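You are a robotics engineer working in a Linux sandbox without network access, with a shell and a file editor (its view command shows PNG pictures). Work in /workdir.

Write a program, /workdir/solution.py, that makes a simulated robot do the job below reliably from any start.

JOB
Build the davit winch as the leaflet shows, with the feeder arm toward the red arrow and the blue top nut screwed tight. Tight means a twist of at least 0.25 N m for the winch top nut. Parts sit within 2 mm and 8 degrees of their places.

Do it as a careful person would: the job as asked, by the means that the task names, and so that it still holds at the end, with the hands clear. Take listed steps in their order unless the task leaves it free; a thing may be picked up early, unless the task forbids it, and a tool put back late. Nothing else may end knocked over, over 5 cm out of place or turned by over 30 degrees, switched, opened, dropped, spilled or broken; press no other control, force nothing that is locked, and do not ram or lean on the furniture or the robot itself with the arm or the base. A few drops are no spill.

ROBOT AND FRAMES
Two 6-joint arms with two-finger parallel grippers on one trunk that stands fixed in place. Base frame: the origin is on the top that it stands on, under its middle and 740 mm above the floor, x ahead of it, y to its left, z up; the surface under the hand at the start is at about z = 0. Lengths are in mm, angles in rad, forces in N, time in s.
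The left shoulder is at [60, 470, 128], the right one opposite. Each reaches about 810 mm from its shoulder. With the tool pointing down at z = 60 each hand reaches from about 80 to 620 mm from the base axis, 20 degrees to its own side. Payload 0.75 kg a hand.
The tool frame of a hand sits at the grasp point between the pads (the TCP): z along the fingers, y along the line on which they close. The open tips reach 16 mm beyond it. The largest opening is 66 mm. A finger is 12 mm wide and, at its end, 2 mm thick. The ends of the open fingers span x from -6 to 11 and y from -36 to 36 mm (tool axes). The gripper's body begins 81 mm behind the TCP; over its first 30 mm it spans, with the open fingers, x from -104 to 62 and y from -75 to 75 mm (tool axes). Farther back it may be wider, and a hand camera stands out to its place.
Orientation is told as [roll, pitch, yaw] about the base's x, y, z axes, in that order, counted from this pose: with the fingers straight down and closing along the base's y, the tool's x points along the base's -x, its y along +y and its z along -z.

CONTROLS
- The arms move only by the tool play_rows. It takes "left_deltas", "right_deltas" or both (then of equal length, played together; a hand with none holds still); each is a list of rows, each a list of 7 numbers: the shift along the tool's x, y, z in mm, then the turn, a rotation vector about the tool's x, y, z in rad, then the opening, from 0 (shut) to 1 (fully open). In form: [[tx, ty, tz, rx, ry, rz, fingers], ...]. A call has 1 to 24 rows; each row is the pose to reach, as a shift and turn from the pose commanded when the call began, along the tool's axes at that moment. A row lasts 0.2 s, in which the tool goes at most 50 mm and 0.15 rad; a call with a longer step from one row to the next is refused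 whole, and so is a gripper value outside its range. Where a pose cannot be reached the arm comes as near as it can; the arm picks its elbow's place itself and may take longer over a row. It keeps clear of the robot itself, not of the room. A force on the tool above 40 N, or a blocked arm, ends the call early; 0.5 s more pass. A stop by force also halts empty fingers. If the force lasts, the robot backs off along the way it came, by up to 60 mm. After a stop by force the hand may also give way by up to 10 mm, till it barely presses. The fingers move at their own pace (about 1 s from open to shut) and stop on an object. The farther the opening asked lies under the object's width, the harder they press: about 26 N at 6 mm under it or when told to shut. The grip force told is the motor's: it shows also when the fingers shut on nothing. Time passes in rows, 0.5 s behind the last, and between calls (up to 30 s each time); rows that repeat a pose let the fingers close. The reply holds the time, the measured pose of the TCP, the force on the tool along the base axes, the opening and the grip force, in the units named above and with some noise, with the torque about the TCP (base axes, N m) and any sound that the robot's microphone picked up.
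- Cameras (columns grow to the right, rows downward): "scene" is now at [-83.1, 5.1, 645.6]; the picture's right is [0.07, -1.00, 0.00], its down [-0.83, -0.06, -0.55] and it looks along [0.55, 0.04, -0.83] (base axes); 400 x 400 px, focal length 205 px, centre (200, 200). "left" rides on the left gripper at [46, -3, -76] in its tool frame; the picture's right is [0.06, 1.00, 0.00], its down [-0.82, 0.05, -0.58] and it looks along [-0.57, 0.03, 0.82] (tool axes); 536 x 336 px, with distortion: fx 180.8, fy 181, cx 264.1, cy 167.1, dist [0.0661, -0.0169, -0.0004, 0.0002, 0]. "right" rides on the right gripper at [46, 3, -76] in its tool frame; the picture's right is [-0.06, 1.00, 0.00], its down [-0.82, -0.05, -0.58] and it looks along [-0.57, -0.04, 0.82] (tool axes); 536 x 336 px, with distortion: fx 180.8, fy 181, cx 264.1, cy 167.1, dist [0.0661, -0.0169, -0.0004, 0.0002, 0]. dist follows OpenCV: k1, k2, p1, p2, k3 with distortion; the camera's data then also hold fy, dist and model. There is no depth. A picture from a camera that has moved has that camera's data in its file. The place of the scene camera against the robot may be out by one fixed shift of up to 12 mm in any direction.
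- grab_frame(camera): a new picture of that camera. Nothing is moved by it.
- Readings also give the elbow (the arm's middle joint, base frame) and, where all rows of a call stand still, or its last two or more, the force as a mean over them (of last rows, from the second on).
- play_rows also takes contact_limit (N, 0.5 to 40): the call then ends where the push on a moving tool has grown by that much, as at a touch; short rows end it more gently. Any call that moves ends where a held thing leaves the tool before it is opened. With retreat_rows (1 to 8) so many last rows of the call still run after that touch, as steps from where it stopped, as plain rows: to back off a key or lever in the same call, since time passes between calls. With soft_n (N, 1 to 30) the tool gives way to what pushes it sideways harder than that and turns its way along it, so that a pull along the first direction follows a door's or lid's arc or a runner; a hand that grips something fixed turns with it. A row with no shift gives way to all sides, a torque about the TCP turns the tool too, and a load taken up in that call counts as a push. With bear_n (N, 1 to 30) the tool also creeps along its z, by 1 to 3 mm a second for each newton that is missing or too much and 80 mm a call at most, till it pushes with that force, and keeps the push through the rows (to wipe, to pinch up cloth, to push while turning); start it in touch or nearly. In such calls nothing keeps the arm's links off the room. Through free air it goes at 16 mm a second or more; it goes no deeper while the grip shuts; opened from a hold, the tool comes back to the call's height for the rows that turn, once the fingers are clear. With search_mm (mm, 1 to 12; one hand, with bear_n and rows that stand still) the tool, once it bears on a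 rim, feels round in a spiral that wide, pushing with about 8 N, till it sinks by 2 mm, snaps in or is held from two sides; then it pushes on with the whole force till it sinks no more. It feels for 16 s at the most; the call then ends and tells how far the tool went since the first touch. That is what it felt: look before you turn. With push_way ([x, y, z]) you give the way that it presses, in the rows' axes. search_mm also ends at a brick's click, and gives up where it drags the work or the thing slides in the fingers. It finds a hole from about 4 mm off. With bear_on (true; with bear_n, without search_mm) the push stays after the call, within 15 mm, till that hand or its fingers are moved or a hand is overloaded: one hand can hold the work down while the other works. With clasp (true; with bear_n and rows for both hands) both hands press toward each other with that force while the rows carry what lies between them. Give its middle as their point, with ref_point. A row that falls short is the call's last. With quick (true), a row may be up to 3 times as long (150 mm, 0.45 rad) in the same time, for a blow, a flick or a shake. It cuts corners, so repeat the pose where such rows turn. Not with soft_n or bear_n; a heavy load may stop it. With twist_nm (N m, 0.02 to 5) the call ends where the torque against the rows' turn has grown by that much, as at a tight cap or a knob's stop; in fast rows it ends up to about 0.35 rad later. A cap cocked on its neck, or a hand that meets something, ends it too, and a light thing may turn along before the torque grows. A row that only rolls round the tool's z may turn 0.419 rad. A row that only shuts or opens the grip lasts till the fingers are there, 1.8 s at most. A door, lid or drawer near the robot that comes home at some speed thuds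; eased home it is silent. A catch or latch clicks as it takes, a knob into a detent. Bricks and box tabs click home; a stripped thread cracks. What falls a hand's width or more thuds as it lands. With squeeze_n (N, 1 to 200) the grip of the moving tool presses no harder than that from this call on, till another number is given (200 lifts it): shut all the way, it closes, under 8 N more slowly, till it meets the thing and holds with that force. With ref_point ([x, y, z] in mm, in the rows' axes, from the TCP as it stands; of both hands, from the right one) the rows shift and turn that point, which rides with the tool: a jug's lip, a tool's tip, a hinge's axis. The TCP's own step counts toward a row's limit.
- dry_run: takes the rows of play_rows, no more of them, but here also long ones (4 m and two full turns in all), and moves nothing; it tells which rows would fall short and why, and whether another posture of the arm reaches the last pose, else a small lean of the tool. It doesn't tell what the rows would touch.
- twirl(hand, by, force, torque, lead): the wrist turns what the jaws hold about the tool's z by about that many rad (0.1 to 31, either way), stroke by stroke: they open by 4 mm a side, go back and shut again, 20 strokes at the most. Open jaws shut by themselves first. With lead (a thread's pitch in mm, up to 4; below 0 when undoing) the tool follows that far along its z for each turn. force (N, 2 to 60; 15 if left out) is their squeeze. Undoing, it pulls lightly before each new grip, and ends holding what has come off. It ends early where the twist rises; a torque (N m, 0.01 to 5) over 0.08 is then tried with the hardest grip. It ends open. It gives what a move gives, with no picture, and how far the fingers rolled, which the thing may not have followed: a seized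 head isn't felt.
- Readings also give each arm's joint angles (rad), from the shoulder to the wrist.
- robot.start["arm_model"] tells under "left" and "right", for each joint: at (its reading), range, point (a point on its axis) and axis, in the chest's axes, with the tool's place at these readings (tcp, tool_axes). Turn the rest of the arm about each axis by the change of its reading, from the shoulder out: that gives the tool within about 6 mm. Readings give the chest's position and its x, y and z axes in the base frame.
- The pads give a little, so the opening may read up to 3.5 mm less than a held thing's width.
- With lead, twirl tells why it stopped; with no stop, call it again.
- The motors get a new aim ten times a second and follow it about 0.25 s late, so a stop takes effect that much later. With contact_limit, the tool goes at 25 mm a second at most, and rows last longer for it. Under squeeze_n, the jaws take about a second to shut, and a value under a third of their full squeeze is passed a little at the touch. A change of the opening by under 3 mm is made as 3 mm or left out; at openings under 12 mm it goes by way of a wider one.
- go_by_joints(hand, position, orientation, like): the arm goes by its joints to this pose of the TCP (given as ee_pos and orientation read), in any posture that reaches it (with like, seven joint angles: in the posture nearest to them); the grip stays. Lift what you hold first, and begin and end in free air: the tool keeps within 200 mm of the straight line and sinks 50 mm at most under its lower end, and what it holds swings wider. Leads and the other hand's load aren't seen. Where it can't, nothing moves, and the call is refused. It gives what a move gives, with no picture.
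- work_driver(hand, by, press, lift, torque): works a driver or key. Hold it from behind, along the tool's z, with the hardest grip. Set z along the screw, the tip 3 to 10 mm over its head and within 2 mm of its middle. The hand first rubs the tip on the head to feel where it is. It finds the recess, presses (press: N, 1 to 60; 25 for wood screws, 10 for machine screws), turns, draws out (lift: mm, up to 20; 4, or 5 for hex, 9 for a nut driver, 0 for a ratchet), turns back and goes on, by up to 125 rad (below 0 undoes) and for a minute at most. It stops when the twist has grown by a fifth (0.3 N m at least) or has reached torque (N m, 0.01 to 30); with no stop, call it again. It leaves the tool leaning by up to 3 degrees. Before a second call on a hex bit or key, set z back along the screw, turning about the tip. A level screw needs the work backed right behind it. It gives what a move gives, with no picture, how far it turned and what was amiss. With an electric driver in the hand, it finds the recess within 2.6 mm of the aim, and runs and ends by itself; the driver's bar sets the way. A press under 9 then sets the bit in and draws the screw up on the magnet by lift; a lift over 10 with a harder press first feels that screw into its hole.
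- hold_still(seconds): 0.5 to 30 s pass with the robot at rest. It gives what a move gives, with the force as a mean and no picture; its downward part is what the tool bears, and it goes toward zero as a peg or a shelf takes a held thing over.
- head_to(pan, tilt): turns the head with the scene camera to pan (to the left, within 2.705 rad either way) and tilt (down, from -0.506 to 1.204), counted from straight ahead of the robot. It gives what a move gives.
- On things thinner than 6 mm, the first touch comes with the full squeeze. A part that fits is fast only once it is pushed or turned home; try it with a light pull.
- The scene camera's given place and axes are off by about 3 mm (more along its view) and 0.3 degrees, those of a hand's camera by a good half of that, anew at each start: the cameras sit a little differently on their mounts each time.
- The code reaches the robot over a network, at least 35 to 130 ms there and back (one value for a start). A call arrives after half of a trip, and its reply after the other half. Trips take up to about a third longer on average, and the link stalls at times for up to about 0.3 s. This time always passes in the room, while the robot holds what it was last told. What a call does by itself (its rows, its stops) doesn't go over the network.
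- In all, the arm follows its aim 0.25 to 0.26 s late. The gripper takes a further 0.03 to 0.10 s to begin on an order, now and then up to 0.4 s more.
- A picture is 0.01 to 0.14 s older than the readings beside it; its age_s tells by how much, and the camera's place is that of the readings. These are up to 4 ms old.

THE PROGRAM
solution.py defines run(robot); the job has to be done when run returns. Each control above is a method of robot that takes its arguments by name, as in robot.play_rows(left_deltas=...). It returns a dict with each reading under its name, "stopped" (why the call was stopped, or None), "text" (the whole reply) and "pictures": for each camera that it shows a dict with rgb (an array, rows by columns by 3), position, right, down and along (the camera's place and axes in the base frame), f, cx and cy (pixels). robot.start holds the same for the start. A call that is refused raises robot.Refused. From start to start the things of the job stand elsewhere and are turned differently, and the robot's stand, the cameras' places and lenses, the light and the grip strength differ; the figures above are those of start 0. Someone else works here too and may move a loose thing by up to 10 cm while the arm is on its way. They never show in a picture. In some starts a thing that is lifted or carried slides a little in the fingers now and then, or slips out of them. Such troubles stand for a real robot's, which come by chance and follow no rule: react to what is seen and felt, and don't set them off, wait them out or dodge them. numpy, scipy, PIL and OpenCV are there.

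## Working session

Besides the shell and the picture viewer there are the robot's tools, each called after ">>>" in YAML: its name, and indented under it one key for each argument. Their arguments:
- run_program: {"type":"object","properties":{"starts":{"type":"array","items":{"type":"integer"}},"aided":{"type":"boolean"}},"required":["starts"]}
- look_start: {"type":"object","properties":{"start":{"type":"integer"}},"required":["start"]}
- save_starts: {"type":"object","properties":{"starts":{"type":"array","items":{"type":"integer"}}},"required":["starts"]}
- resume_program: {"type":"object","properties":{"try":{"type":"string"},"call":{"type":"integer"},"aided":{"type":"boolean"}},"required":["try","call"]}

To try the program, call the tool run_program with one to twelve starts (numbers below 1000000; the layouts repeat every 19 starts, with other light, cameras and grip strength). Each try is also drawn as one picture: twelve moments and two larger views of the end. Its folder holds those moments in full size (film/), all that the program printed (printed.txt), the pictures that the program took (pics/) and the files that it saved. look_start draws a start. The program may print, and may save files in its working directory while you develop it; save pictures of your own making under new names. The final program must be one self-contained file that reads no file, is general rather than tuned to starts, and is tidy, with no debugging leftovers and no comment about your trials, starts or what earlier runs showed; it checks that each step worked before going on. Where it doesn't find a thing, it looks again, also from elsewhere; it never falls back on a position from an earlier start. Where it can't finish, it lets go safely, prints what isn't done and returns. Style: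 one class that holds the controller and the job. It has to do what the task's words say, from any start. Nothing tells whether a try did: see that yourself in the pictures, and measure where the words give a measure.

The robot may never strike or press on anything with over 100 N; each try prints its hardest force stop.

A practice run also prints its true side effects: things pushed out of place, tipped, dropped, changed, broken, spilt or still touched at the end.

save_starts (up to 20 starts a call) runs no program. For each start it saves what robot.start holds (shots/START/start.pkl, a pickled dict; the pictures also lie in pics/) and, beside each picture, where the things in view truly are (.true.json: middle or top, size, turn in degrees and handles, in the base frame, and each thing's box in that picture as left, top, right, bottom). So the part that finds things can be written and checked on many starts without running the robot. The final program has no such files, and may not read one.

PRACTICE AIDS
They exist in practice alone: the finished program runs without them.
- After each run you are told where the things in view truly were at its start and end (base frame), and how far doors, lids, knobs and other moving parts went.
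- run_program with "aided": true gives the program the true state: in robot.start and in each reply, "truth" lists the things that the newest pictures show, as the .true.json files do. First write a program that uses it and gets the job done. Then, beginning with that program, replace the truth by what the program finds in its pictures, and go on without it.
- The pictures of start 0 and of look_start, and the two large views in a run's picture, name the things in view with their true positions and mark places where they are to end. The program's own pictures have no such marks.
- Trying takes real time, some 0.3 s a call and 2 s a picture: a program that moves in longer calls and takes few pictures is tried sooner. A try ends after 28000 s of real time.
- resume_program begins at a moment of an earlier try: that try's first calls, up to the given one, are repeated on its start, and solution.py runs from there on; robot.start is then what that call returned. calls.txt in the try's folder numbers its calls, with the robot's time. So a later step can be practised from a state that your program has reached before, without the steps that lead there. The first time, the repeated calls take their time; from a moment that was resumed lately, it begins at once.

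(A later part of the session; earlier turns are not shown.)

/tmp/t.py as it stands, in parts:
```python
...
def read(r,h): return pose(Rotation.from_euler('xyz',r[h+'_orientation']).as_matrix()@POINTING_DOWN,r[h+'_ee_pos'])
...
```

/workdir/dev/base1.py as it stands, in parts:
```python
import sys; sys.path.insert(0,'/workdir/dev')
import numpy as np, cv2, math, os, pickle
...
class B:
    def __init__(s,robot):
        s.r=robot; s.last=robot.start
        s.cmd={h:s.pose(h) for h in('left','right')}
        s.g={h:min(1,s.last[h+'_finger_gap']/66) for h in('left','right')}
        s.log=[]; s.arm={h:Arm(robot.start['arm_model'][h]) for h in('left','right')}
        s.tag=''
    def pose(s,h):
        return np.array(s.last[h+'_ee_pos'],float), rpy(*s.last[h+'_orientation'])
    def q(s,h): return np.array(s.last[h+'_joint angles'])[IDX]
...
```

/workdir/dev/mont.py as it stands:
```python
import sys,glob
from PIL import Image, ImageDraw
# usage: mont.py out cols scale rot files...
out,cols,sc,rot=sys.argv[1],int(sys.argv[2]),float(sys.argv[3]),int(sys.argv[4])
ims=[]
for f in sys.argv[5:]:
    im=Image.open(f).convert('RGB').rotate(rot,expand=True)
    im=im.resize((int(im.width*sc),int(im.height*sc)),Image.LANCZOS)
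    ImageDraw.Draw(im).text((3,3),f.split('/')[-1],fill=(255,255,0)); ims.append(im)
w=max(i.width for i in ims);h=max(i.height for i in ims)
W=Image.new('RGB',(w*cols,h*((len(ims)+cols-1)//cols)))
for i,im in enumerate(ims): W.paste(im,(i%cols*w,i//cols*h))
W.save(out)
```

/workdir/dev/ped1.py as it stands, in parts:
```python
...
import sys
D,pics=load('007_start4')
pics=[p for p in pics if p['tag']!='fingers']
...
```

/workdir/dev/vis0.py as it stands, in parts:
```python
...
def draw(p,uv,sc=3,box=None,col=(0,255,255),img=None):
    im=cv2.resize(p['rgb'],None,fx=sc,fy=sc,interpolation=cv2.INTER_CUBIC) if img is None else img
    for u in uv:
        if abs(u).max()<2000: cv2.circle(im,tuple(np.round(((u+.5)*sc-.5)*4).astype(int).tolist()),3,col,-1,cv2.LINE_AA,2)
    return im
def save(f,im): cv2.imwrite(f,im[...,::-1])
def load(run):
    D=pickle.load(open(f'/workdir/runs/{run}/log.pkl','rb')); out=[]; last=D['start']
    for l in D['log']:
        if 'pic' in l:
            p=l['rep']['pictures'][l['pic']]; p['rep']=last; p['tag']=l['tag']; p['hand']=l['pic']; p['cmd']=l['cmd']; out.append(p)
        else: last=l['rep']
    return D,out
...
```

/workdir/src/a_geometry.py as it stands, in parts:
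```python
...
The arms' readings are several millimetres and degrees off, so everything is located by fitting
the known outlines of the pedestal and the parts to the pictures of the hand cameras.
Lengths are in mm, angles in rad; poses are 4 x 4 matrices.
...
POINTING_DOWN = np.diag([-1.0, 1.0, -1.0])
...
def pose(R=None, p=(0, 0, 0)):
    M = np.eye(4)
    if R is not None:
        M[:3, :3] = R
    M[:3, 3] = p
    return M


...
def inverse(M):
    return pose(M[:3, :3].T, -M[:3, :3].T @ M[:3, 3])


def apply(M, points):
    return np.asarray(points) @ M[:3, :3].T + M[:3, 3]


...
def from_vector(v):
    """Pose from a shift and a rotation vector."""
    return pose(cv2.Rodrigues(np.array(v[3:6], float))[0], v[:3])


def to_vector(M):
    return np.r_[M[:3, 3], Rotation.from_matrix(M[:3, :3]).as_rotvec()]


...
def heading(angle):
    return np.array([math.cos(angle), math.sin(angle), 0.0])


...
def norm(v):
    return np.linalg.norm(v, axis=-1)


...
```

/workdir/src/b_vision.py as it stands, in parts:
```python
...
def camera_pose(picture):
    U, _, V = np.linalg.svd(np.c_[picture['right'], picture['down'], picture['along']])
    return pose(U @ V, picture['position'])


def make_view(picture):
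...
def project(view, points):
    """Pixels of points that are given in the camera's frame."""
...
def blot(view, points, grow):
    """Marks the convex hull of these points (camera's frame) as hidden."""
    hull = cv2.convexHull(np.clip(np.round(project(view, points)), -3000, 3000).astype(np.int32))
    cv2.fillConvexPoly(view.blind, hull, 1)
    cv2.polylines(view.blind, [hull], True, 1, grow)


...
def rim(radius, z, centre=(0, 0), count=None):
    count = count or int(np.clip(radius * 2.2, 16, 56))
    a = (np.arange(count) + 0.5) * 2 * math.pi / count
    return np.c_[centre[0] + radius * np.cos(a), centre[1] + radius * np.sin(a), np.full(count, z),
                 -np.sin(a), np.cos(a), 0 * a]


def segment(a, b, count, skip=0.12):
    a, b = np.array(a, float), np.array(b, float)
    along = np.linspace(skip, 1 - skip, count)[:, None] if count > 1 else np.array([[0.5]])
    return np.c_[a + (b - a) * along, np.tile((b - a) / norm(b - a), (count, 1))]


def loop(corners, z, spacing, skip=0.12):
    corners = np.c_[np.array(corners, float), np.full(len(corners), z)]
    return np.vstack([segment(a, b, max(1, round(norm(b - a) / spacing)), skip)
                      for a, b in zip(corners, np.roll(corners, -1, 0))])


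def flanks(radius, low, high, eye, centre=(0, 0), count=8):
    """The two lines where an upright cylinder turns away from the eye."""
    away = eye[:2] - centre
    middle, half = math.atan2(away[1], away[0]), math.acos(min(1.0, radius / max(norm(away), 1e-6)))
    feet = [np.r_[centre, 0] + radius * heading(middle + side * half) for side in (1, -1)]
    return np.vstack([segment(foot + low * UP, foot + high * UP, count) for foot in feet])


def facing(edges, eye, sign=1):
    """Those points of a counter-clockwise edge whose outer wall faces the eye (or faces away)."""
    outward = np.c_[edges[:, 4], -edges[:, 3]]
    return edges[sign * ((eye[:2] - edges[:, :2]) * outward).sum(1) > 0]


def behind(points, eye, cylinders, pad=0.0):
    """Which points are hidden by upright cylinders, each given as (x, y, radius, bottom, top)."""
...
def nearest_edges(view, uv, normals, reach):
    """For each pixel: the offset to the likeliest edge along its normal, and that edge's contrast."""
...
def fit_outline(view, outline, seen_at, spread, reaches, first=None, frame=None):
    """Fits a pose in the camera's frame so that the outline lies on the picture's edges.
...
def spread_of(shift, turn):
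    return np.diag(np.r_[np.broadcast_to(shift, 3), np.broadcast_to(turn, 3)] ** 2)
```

View /tmp/m1.png

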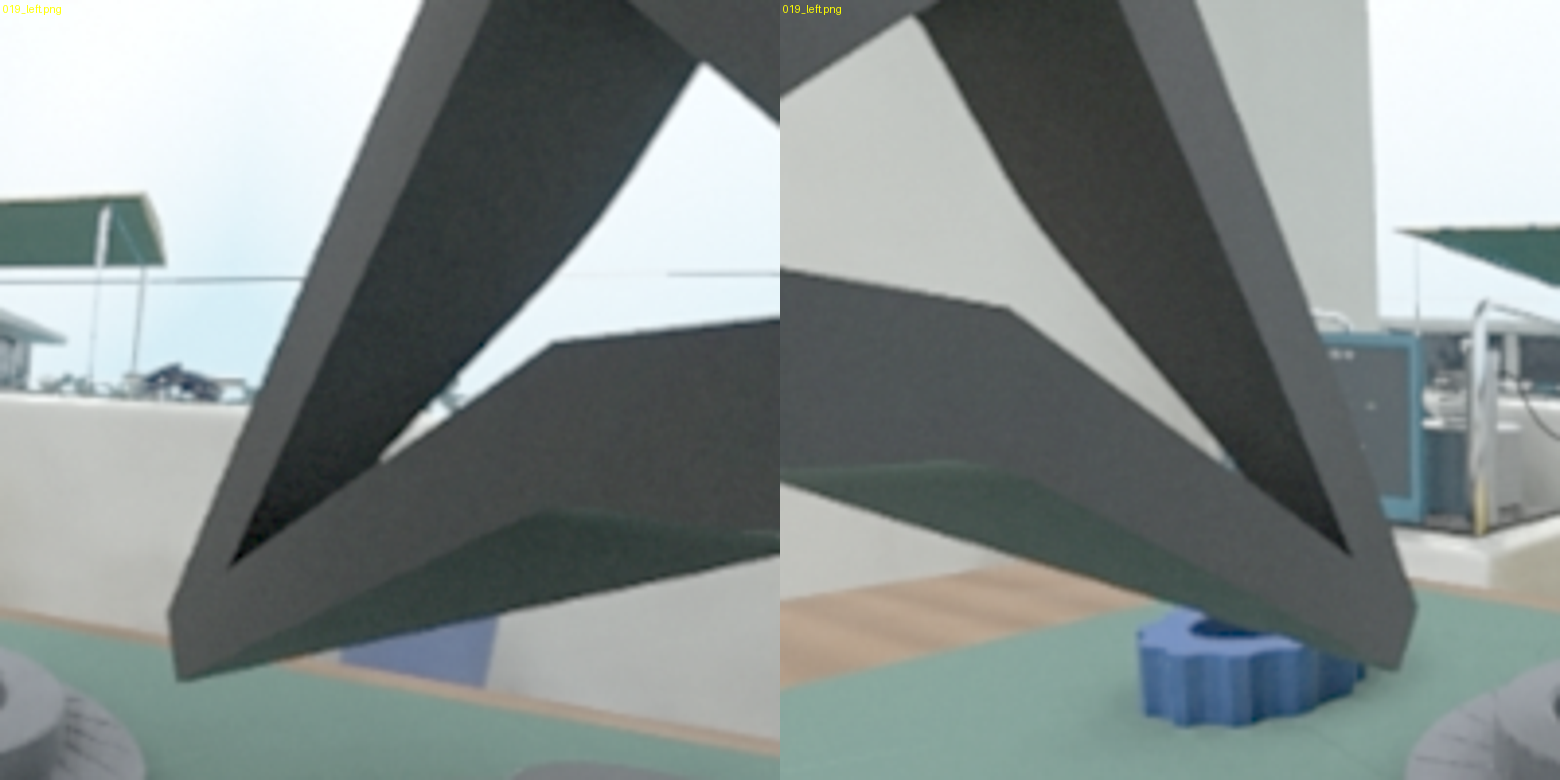

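```bash
cd /workdir; cat > dev/fing.py <<'E'
import sys,glob; sys.path[:0]=['/workdir/dev','/workdir/src']
from b_vision import *
import pickle, vis0
from scipy.optimize import least_squares
from scipy.sparse import lil_matrix
np.set_printoptions(precision=2,suppress=True,linewidth=200)
def toolpose(rep,h): return pose(Rotation.from_euler('xyz',rep[h+'_orientation']).as_matrix()@POINTING_DOWN,rep[h+'_ee_pos'])
items=[];mounts=[]
def add(p,rep,h,key):
    v=make_view(p); M=inverse(toolpose(rep,h))@v.camera
    if key not in [m[0] for m in mounts]: mounts.append((key,M))
    items.append((v,[m[0] for m in mounts].index(key),rep[h+'_finger_gap']))
for f in sorted(glob.glob('shots/*/start.pkl')):
    S=pickle.load(open(f,'rb'))
    for h in('left','right'): add(S['pictures'][h],S,h,(int(f.split('/')[1]),h))
D,P=vis0.load('007_start4')
for p in P[:3]+P[6:9]:
    if p['hand']=='left': add(p,p['rep'],'left',(4,'left'))
def outline(m,gap):
    xa,xb,x1,y1,ya,x2,y2,yt=m; out=[]
    for s in(1,-1):
        f=lambda x,y,z:(x,s*(gap/2+y),z)
        out+=[segment(f(xa,yt,16),f(xb,yt,16),6,.2),segment(f(xb,yt,16),f(x1,y1,-30),14,.05),segment(f(xa,ya,16),f(x2,y2,-15),14,.05)]
    return np.vstack(out)
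m=np.array([7,-5.5,-19.3,.9,2,15.5,6.6,0.]); X=np.zeros((len(mounts),6))
def uvs(v,k,gap,m,x):
    e=outline(m,gap); M=inverse(mounts[k][1]@from_vector(x)); P=apply(M,e[:,:3]); uv=project(v,P)
    al=project(v,P+.2*e[:,3:]@M[:3,:3].T)-uv
    return uv,np.c_[-al[:,1],al[:,0]]/norm(al)[:,None]
for reach in(14,10,6,4,2,2):
    obs=[]
    for v,k,gap in items:
        uv,n=uvs(v,k,gap,m,X[k]); o,c=nearest_edges(v,uv,n,reach); obs.append((uv+o[:,None]*n,n,np.clip((c-.04)/.3,0,1)))
    def res(z):
        mm=z[:8]; XX=z[8:].reshape(-1,6); r=[]
        for (v,k,gap),(t,n,w) in zip(items,obs): r.append(((uvs(v,k,gap,mm,XX[k])[0]-t)*n).sum(1)*w/.4)
        return np.r_[np.concatenate(r),(XX/np.array([1.5,1.5,2.5,.003,.003,.003])).ravel()*.7,mm[7]/.3]
    N=68; S=lil_matrix((len(items)*N+X.size+1,8+X.size),dtype=int); S[:len(items)*N,:8]=1; S[-1,7]=1
    for i,(v,k,g) in enumerate(items): S[i*N:(i+1)*N,8+6*k:14+6*k]=1
    for j in range(X.size): S[len(items)*N+j,8+j]=1
    r=least_squares(res,np.r_[m,X.ravel()],jac_sparsity=S,loss='cauchy',f_scale=max(1,reach/2),x_scale=np.r_[np.ones(8),np.tile([1,1,1,.01,.01,.01],len(X))],max_nfev=25)
    m=r.x[:8]; X=r.x[8:].reshape(-1,6); print(reach,m,np.median(abs(r.fun[:len(items)*N]))*.4)
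for (key,M),x in zip(mounts,X): print(key,x[:3],np.degrees(x[3:]))
print(X.mean(0),X.std(0))
print((r.fun[:len(items)*N].reshape(-1,N)*.4).mean(0))
ims=[]
for i in (0,1,7,12,len(items)-4,len(items)-5):
    v,k,g=items[i]; ims.append(vis0.draw({'rgb':v.rgb},uvs(v,k,g,m,X[k])[0],2)[200:520,240:860])
vis0.save('/tmp/m1.png',np.vstack([np.hstack(ims[i:i+2]) for i in(0,2,4)]))
E
time python3 dev/fing.py
```

```text
14 [  7.99  -2.1  -19.12   5.04   2.21  16.83   5.8    0.45] 0.4070055234541261
10 [  7.87  -2.03 -18.33   4.76   2.37  16.72   6.19   0.31] 0.2912879861347249
6 [  7.85  -1.99 -18.2    4.7    2.46  16.65   6.4    0.31] 0.2547451145306407
4 [  7.83  -1.98 -18.09   4.61   2.53  16.62   6.52   0.32] 0.20766472096585092
2 [  7.81  -1.98 -17.95   4.54   2.58  16.59   6.6    0.3 ] 0.15573777761602248
2 [  7.81  -1.95 -17.83   4.47   2.62  16.56   6.69   0.29] 0.1399036736064661
(0, 'left') [ 1.1  -0.94 -1.5 ] [0.31 0.75 0.02]
(0, 'right') [ 0.98 -0.11  0.57] [0.05 0.4  0.19]
(1, 'left') [-1.02 -0.58  1.12] [ 0.23 -0.41 -0.2 ]
(1, 'right') [-0.19  0.74  0.17] [-0.41 -0.15  0.19]
(11, 'left') [0.2  0.16 1.68] [-0.05  0.13 -0.33]
(11, 'right') [ 0.83 -0.47  0.03] [0.25 0.37 0.09]
(13, 'left') [-0.63  0.87  1.47] [-0.41 -0.28 -0.23]
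(13, 'right') [-0.79  0.4  -0.09] [-0.11 -0.43  0.28]
(14, 'left') [0.9  0.62 0.13] [-0.29  0.45  0.1 ]
(14, 'right') [0.09 0.35 1.96] [-0.17  0.    0.11]
(15, 'left') [-0.2  -0.45  1.07] [ 0.18 -0.2  -0.07]
(15, 'right') [-0.76  0.39 -0.67] [-0.23 -0.38  0.3 ]
(16, 'left') [-0.27 -1.13 -1.74] [ 0.47 -0.1  -0.02]
(16, 'right') [-0.31 -0.45 -0.2 ] [ 0.21 -0.16  0.19]
(2, 'left') [ 0.88 -0.24 -1.59] [ 0.02  0.58 -0.07]
(2, 'right') [-0.29  0.7   1.9 ] [-0.36 -0.19 -0.03]
(3, 'left') [-0.79 -0.91  0.96] [ 0.47 -0.35 -0.27]
(3, 'right') [ 0.39  0.33 -1.  ] [-0.11  0.08  0.27]
(4, 'left') [-0.49  0.31 -0.68] [-0.04 -0.01 -0.14]
(4, 'right') [ 0.25 -0.58 -1.27] [0.19 0.03 0.13]
(5, 'left') [ 0.2  -1.04  0.1 ] [ 0.44  0.2  -0.12]
(5, 'right') [1.03 0.79 0.84] [-0.39  0.48  0.21]
(6, 'left') [ 0.22  0.22 -0.58] [-0.04  0.09 -0.02]
(6, 'right') [ 0.04  0.21 -1.36] [-0.01 -0.04  0.07]
(7, 'left') [-0.03 -0.24 -0.37] [0.05 0.05 0.02]
(7, 'right') [-0.61 -0.82 -0.72] [ 0.34 -0.33  0.27]
(8, 'left') [-0.25 -0.1   1.23] [-0.   -0.09 -0.26]
(8, 'right') [-0.05 -0.16 -1.15] [ 0.03 -0.04  0.22]
(9, 'left') [0.33 0.21 0.96] [-0.13  0.25 -0.13]
(9, 'right') [0.84 0.61 0.44] [-0.28  0.37  0.1 ]
[ 0.05 -0.04  0.06  0.    0.    0.  ] [0.6  0.58 1.08 0.   0.01 0.  ]
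[ 0.05  0.01  0.06  0.05  0.    0.02  0.03 -0.    0.05 -0.02  0.02  0.03 -0.01  0.05  0.08  0.09  0.11  0.02  0.04  0.06 -0.03 -0.04  0.03  0.06 -0.    0.1   0.08  0.08  0.06  0.14  0.    0.1   0.02
 -0.05  0.02 -0.03 -0.03  0.02 -0.04  0.02  0.05  0.06  0.02  0.07  0.04  0.09  0.09  0.03  0.04 -0.    0.07 -0.01  0.04  0.09 -0.04 -0.05  0.03 -0.01 -0.01 -0.08 -0.    0.01 -0.01 -0.08 -0.04 -0.03
 -0.08 -0.04]
real	1m16.789s
user	1m15.974s
sys	0m0.423s
```

View /tmp/m1.png

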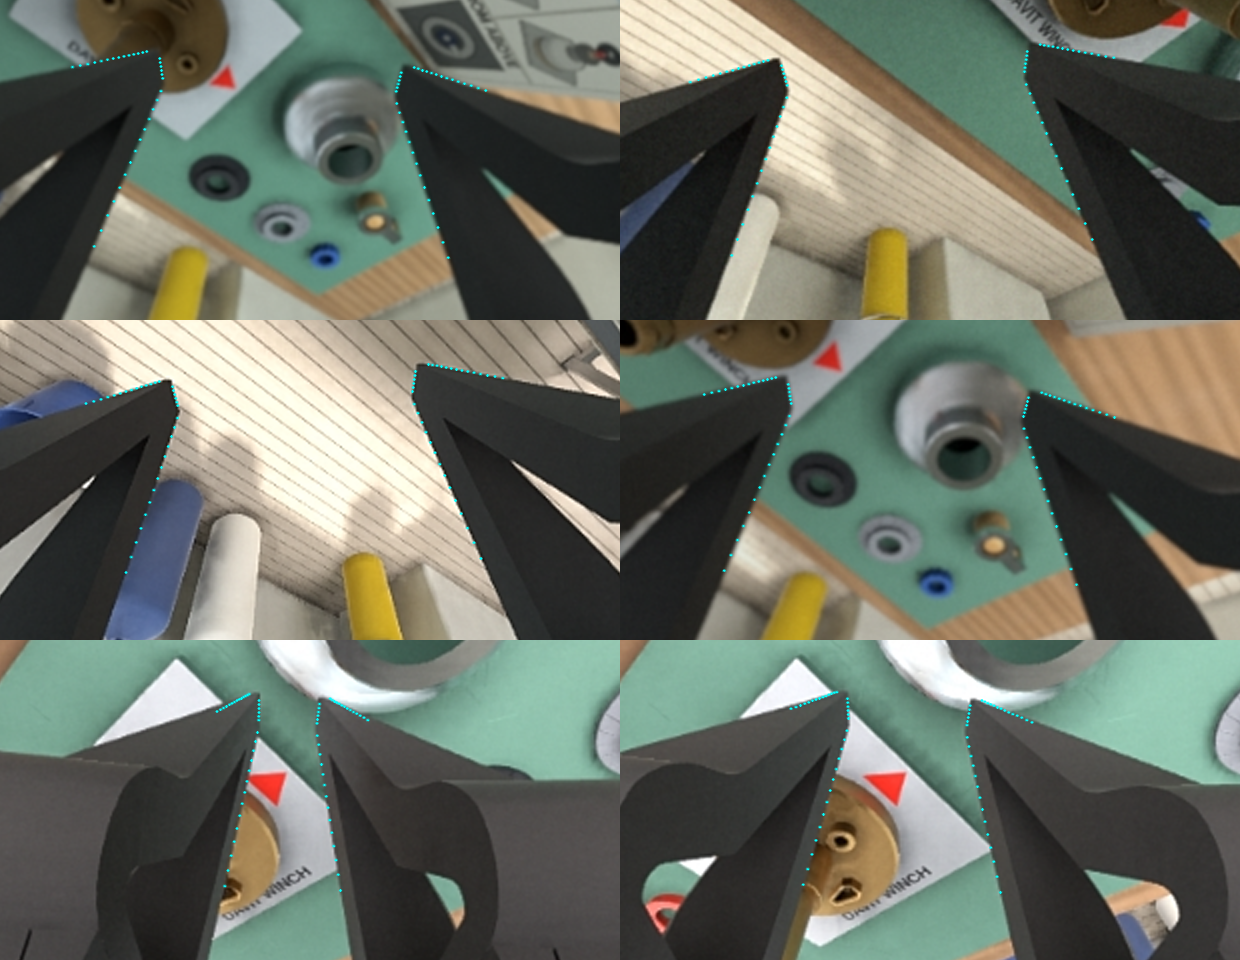

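```bash
cd /workdir; cat > dev/gn.py <<'E'
import numpy as np
def bundle(block,n_items,shared,locs,loc_of,shared_sd,loc_sd,scale,iters=3,shared0=None):
    """block(i,shared,loc)->residuals (sigma units); robust GN"""
    ns=len(shared); nl=locs.shape[1]; shared=shared.copy(); locs=locs.copy()
    shared0=shared.copy() if shared0 is None else shared0
    for it in range(iters):
        N=ns+locs.size; H=np.zeros((N,N)); g=np.zeros(N); R=[]
        for i in range(n_items):
            k=loc_of[i]; r=block(i,shared,locs[k]); R.append(r); J=[]
            if len(r)==0: continue
            for j in range(ns):
                s=shared.copy(); s[j]+=1e-3; J.append((block(i,s,locs[k])-r)/1e-3)
            for j in range(nl):
                l=locs[k].copy(); l[j]+=1e-5; J.append((block(i,shared,l)-r)/1e-5)
            J=np.array(J).T; w=1/(1+(r/scale)**2); idx=np.r_[np.arange(ns),ns+k*nl+np.arange(nl)]
            H[np.ix_(idx,idx)]+=J.T@(w[:,None]*J); g[idx]+=J.T@(w*r)
        pr=1/np.r_[np.broadcast_to(shared_sd,ns),np.tile(loc_sd,len(locs))]**2
        H[np.diag_indices(N)]+=pr; g+=pr*np.r_[shared-shared0,locs.ravel()]
        d=-np.linalg.solve(H,g); shared+=d[:ns]; locs+=d[ns:].reshape(locs.shape)
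    return shared,locs,R,np.sqrt(np.diag(np.linalg.inv(H)))
E
python3 - <<'E'
s=open('/workdir/dev/fing.py').read()
a=s.index('    def res(z):'); b=s.index('for (key,M),x in zip')
s=s[:a]+'''    def block(i,mm,x):
        v,k,gap=items[i]; t,n,w=obs[i]; return ((uvs(v,k,gap,mm,x)[0]-t)*n).sum(1)*w/.3
    m,X,R,sd=gn.bundle(block,len(items),m,X,[i[1] for i in items],np.r_[np.full(7,5.),.05],[1.5,1.5,2.5,.003,.003,.003],max(1,reach/2),2,m0)
    print(reach,m,np.median(abs(np.concatenate(R)))*.3)
print(sd[:14])
'''+s[b:]
s=s.replace('import pickle, vis0','import pickle, vis0, gn').replace("m=np.array([7,-5.5,-19.3,.9,2,15.5,6.6,0.]); ","m=np.array([7.8,-2,-18,4.4,2.6,16.5,6.6,0.]); m0=m.copy(); ").replace("print((r.fun[:len(items)*N].reshape(-1,N)*.4).mean(0))","").replace("for (key,M),x in zip(mounts,X):","for (key,M),x in list(zip(mounts,X))[:12]:").replace("X.mean(0),X.std(0)","X.mean(0),X.std(0)*[1,1,1,57,57,57]")
open('/workdir/dev/fing.py','w').write(s)
E
time python3 dev/fing.py
```

```text
14 [  7.98  -1.79 -17.64   4.16   2.2   15.28  11.29  -0.02] 0.16179515998534857
10 [  7.89  -1.86 -17.87   4.26   2.37  14.43  14.46  -0.01] 0.11678787065229417
6 [  7.82  -1.89 -18.11   4.37   2.44  14.35  14.66  -0.02] 0.09906386269401272
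4 [  7.76  -1.9  -18.1    4.36   2.6   14.32  14.72  -0.02] 0.08925150037506828
2 [  7.73  -1.91 -18.08   4.36   2.65  14.33  14.7   -0.  ] 0.08700961283908926
2 [  7.72  -1.9  -18.09   4.37   2.68  14.32  14.74  -0.  ] 0.08529979088232036
[0.33 0.31 0.36 0.08 0.46 0.32 0.37 0.04 0.23 0.32 0.24 0.   0.   0.  ]
(0, 'left') [ 2.09 -1.56 -0.85] [-0.01  0.19  0.03]
(0, 'right') [ 1.87 -0.33  1.67] [ 0.05 -0.09  0.1 ]
(1, 'left') [-2.56 -1.97  4.56] [-0.01  0.08 -0.26]
(1, 'right') [-0.32  1.19  0.92] [-0.09 -0.08  0.14]
(11, 'left') [ 0.48 -0.28  3.02] [-0.1  -0.04 -0.28]
(11, 'right') [ 1.39 -1.01  1.05] [ 0.08  0.05 -0.  ]
(13, 'left') [-1.54  0.64  4.07] [-0.04  0.07  0.  ]
(13, 'right') [-1.37  0.45  0.72] [ 0.   -0.11  0.2 ]
(14, 'left') [1.46 0.84 1.04] [0.   0.14 0.05]
(14, 'right') [-0.06  0.23  3.42] [-0.03  0.05 -0.06]
(15, 'left') [-0.57 -1.19  2.99] [0.06 0.06 0.09]
(15, 'right') [-1.67  0.5  -0.12] [-0.13  0.11  0.27]
[-0.02 -0.29  1.09  0.    0.    0.  ] [1.17 0.98 1.66 0.09 0.09 0.13]
real	0m7.874s
user	0m8.002s
sys	0m0.453s
```

```bash
cd /workdir; sed -i 's/np.r_\[np.full(7,5.),.05\],\[1.5,1.5,2.5,.003,.003,.003\]/np.r_[np.full(7,5.),.6],[1.2,1.2,1.8,.002,.002,.002]/; s/m=np.array(\[7.8,-2,-18,4.4,2.6,16.5,6.6,0.\])/m=np.array([7.8,-2,-18,4.4,2.6,14.3,14.6,0.])/' dev/fing.py; python3 dev/fing.py | sed -n '6,7p;$p'
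```

```text
2 [  7.83  -1.88 -17.9    4.33   2.48  14.34  14.85   0.04] 0.08808360485221937
[0.27 0.25 0.31 0.08 0.46 0.26 0.37 0.05 0.18 0.25 0.23 0.   0.   0.  ]
[ 0.01 -0.3   0.94  0.    0.    0.  ] [1.16 1.   1.65 0.05 0.06 0.12]
```

```bash
cd /workdir; cat > src/c_shapes.py <<'E'
from b_vision import *  #DEV


# ---------------------------------------------------------------- the kit
# A thing's frame has its origin under its axis. Tiers are (radius, bottom, top), rims (radius, level)
# and prisms (counter-clockwise corners, bottom, top).

MAT = 9.0
SOCKET, POCKET = 36.25, 36.2
PLATE = [(90, 85), (-90, 85), (-90, -85), (90, -85)]
ARROW = [(86.65, 0), (64.85, 15.3), (64.85, -15.3)]
POCKET_WALL = np.array([(9, 2.3), (-5.5, 5.3), (-8.7, 3), (-8.7, -3), (-5.5, -5.3), (9, -2.3)])
PLATE_TOP, DISC_TOP, POCKET_TOP, SOCKET_TOP, COLLAR_TOP, POST_TOP = 20.2, 36.0, 43.2, 45.2, 66.8, 161.0
PEDESTAL = [(0, 0, 60, PLATE_TOP, 35), (0, 0, 18.1, 35, COLLAR_TOP), (0, 0, 13.9, COLLAR_TOP, 141),
            (0, 0, 12.5, 141, 153), (0, 0, 11, 153, POST_TOP)]


def hexagon(flats):
    return np.array([flats / math.sqrt(3) * heading(math.pi / 6 + k * math.pi / 3)[:2] for k in range(6)])


def toothed(teeth, root, tip, foot, land):
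    """Corners of a gear; foot and land are the shares of a pitch that a tooth takes at root and tip."""
    steps = [(root, -foot), (tip, -land), (tip, land), (root, foot)]
    return np.array([r * heading((k + share / 2) * 2 * math.pi / teeth)[:2] for k in range(teeth) for r, share in steps])


def shape(height, radius, tiers=(), rims=(), prisms=(), period=None, **more):
    return Record(height=height, radius=radius, tiers=tiers, rims=rims, prisms=prisms, period=period, **more)


def prism_edges(corners, low, high, eye):
    top = loop(corners, high, 3.5, 0.25)
    if len(corners) > 8:
        return top
    edges = [top, facing(loop(corners, low, 3.5, 0.25), eye)]
    sides = np.roll(corners, -1, 0) - corners
    shows = sides[:, 1] * (eye[0] - corners[:, 0]) - sides[:, 0] * (eye[1] - corners[:, 1]) > 0
    for corner in corners[shows != np.roll(shows, 1)]:
        edges.append(segment([*corner, low], [*corner, high], 6))
    return np.vstack(edges)


def part_outline(form, eye, tiers=()):
    """The edges of a part that show from the eye; further tiers are those of its holder."""
    tiers = list(form.tiers) + list(tiers)
    edges = [rim(radius, z) for radius, z in form.rims] + [prism_edges(*prism, eye) for prism in form.prisms]
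    for radius, low, high in tiers:
        edges += [rim(radius, high), facing(rim(radius, low), eye),
                  flanks(radius, low, high, eye, count=int(np.clip((high - low) / 3, 1, 12)))]
    edges = np.vstack(edges)
    return edges[~behind(edges[:, :3], eye, [(0, 0, *tier) for tier in tiers])]


PEDESTAL_EDGES = np.vstack(
    [loop(PLATE, PLATE_TOP, 9, 0.06), loop(ARROW, PLATE_TOP, 5), rim(8.35, POST_TOP, count=24),
     rim(10.8, POST_TOP, count=24), rim(18.1, COLLAR_TOP, count=24)]
    + [rim(radius, SOCKET_TOP, (side * SOCKET, 0)) for side in (1, -1) for radius in (4.2, 8.42)]
    + [loop(side * (POCKET_WALL + (0, POCKET)), POCKET_TOP, 3.5, 0.25) for side in (1, -1)])


def pedestal_outline(eye, covers=()):
    """The edges of the pedestal that show; covers are the cylinders of what stands on or before it."""
    edges = np.vstack([PEDESTAL_EDGES, rim(60, 34.7), facing(rim(60, PLATE_TOP), eye),
                       flanks(18.1, DISC_TOP, COLLAR_TOP, eye, count=6), flanks(13.9, COLLAR_TOP, 141, eye, count=14)])
    hidden = behind(edges[:, :3], eye, PEDESTAL, 0.8)
    for x, y, radius, low, high in covers:
        hidden |= behind(edges[:, :3], eye, [(x, y, radius, low, high)], 1.5)
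        hidden |= (norm(edges[:, :2] - (x, y)) < radius + 0.5) & (edges[:, 2] > low - 1) & (edges[:, 2] < high + 0.5)
    return edges[~hidden]


# ---------------------------------------------------------------- the gripper (tool frame)

def finger_outline(gap):
    edges = []
    for side in (1, -1):
        near, far, inner, back, outer = [(x, side * (gap / 2 + y), z) for x, y, z in (
            (8.1, 0, 15.1), (-1.6, 0, 15.1), (-17.6, 4.33, -30.9), (8.1, 2.48, 15.1), (14.6, 14.85, -15.9))]
        edges += [segment(near, far, 6, 0.2), segment(far, inner, 14, 0.05), segment(back, outer, 14, 0.05)]
    return np.vstack(edges)


FINGER_TIP = np.array([(8.1, 0, 15.1), (-1.6, 0, 15.1), (8.1, 2.5, 15.1), (-17.6, 4.3, -30.9), (14.6, 15, -15.9),
                       (17, 0, -16), (25, 2, -45), (-25, 4, -55)])
FINGER_ROOT = np.array([(16, 9, -16), (14.6, 15, -15.9), (17, 40, -38), (24, 45, -50), (30, 3, -62), (-27, 5, -66),
                        (27, 45, -70)])


def mask_fingers(view, mount, gap):
    for side in (1, -1):
        for piece in (FINGER_TIP, FINGER_ROOT):
            blot(view, apply(inverse(mount), (piece + (0, gap / 2, 0)) * (1, side, 1)), 5)
    view.blind[int(view.centre[1] + 0.85 * view.focal[1]):] = 1
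E
cat > /tmp/a.py <<'E'
import sys; sys.path[:0]=['/workdir/dev','/workdir/src']
from c_shapes import *
import vis0,time
np.set_printoptions(precision=2,suppress=True,linewidth=200)
def toolpose(rep,h): return pose(Rotation.from_euler('xyz',rep[h+'_orientation']).as_matrix()@POINTING_DOWN,rep[h+'_ee_pos'])
D,P=vis0.load('007_start4'); S=D['start']
given=inverse(toolpose(S,'left'))@camera_pose(S['pictures']['left'])
v=make_view(S['pictures']['left']); t=time.time()
r=fit_outline(v,lambda eye:finger_outline(66),inverse(given),spread_of([1.3,1.3,2],.002),(12,7,4,2,2),frame=np.eye(4))
mount=inverse(r.pose); print(time.time()-t,r.support,r.count,to_vector(inverse(given)@mount))
ims=[]
for p in [S['pictures']['left']|{'rep':S}]+P[:3]:
    v=make_view(p); mask_fingers(v,mount,p['rep']['left_finger_gap']); im=v.rgb.copy(); im[v.blind>0,0]=130; ims.append(im)
vis0.save('/tmp/m1.png',np.vstack([np.hstack(ims[:2]),np.hstack(ims[2:])]))
print(S['left_joint angles'],S['left_ee_pos'],S['left_orientation'],S['pictures']['left']['position'],S['pictures']['left']['along'])
E
python3 /tmp/a.py
```

```text
0.016020536422729492 0.9852941176470589 67 [-0.47  0.4  -0.83  0.   -0.   -0.  ]
[0.705, 0.11, 0.0, 1.419, -0.002, 1.628, 0.7] [356.0, 217.8, 233.1] [0.01, 0.01, -0.005] [310.  215.  309.7] [ 0.57  0.04 -0.82]
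```

View /tmp/m1.png

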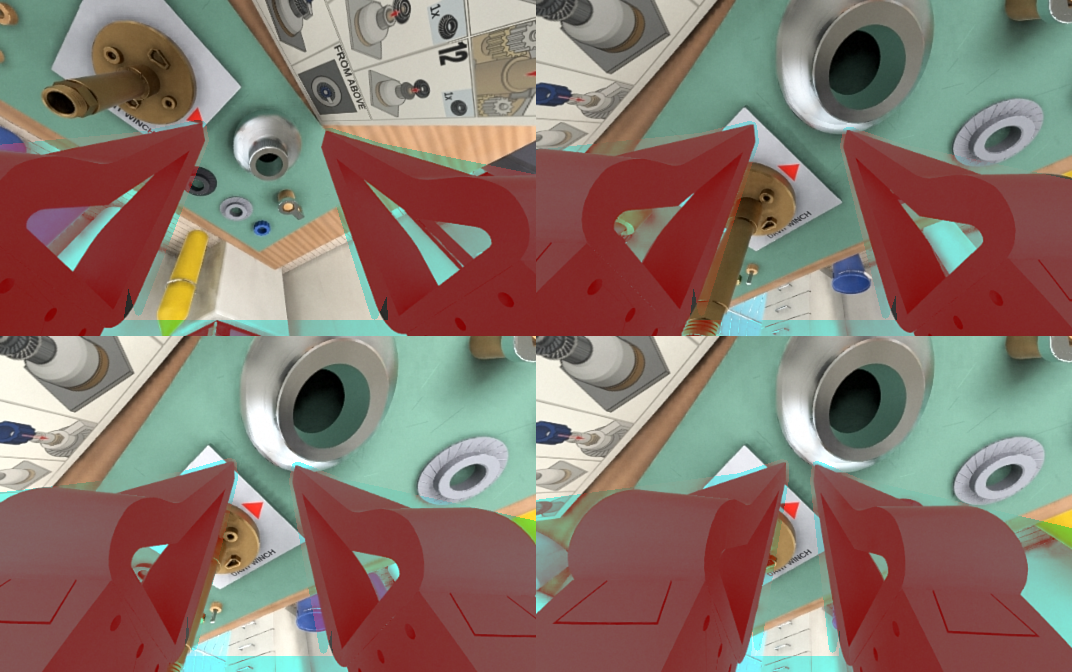

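```bash
cd /workdir; cat > /tmp/a.py <<'E'
import sys,glob,pickle; sys.path[:0]=['/workdir/dev','/workdir/src']
from c_shapes import *
import vis0
ims=[]
for f in sorted(glob.glob('shots/*/start.pkl')):
    S=pickle.load(open(f,'rb')); ims.append(np.hstack([S['pictures']['scene']['rgb'][110:290,50:310],cv2.resize(S['pictures']['left']['rgb'],None,fx=.5,fy=180/336)[:,30:240],cv2.resize(S['pictures']['right']['rgb'],None,fx=.5,fy=180/336)[:,110:170]]))
vis0.save('/tmp/m1.png',np.vstack([np.hstack(ims[i:i+3]) for i in range(0,15,3)]))
E
python3 /tmp/a.py
```

```text
(no output)
```

View /tmp/m1.png

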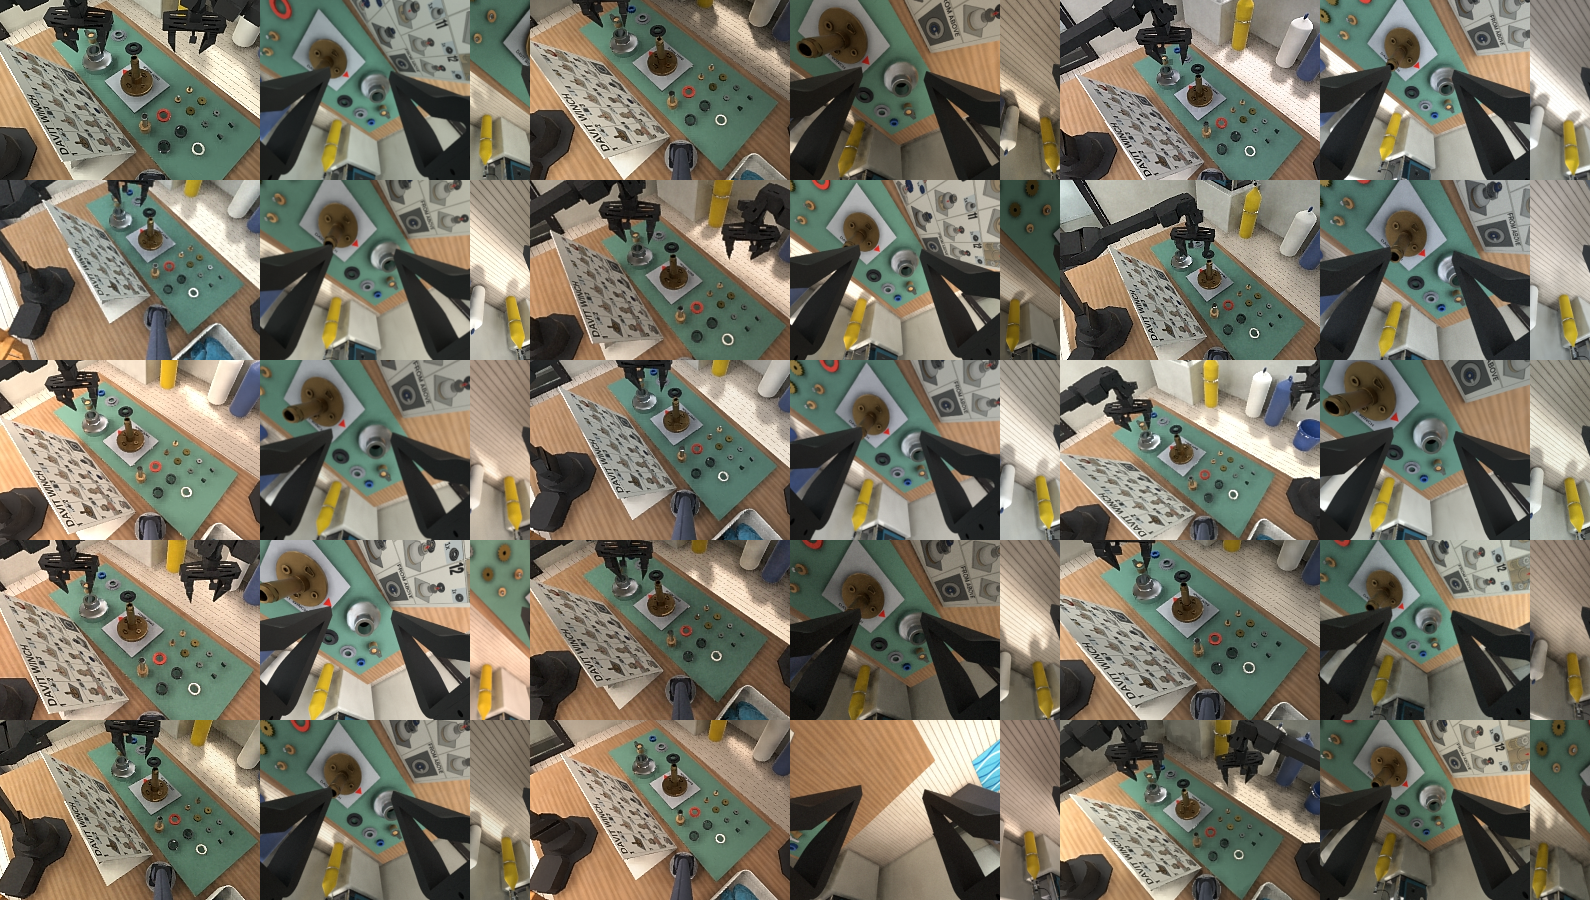

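```bash
cd /workdir; python3 - <<'E'
import json,glob,collections
T=collections.defaultdict(dict)
for f in sorted(glob.glob('shots/*/pics/*.true.json')):
    s=int(f.split('/')[1]); d=json.load(open(f))
    if not T: print(type(d), (d if isinstance(d,list) else list(d.values())[0])[0])
    for t in (d if isinstance(d,list) else d['things']):
        T[t['name']][s]=t
for n,v in T.items():
    keys={(tuple(t.get('centre',t.get('middle',[]))),tuple(t['size'])) for t in v.values()}
    print(n,len(v),len(keys), list(keys)[:1] if 'leaf' not in n else [(s,t.get('centre'),t['size'],t.get('yaw_deg',t.get('yaw'))) for s,t in v.items()])
E
python3 dev/mont.py /tmp/m1.png 4 1.0 0 shots/{1,13,15,16,3,5,7,9}/pics/*scene.png
```

```text
Traceback (most recent call last):
  File "<stdin>", line 5, in <module>
TypeError: 'float' object is not subscriptable
```

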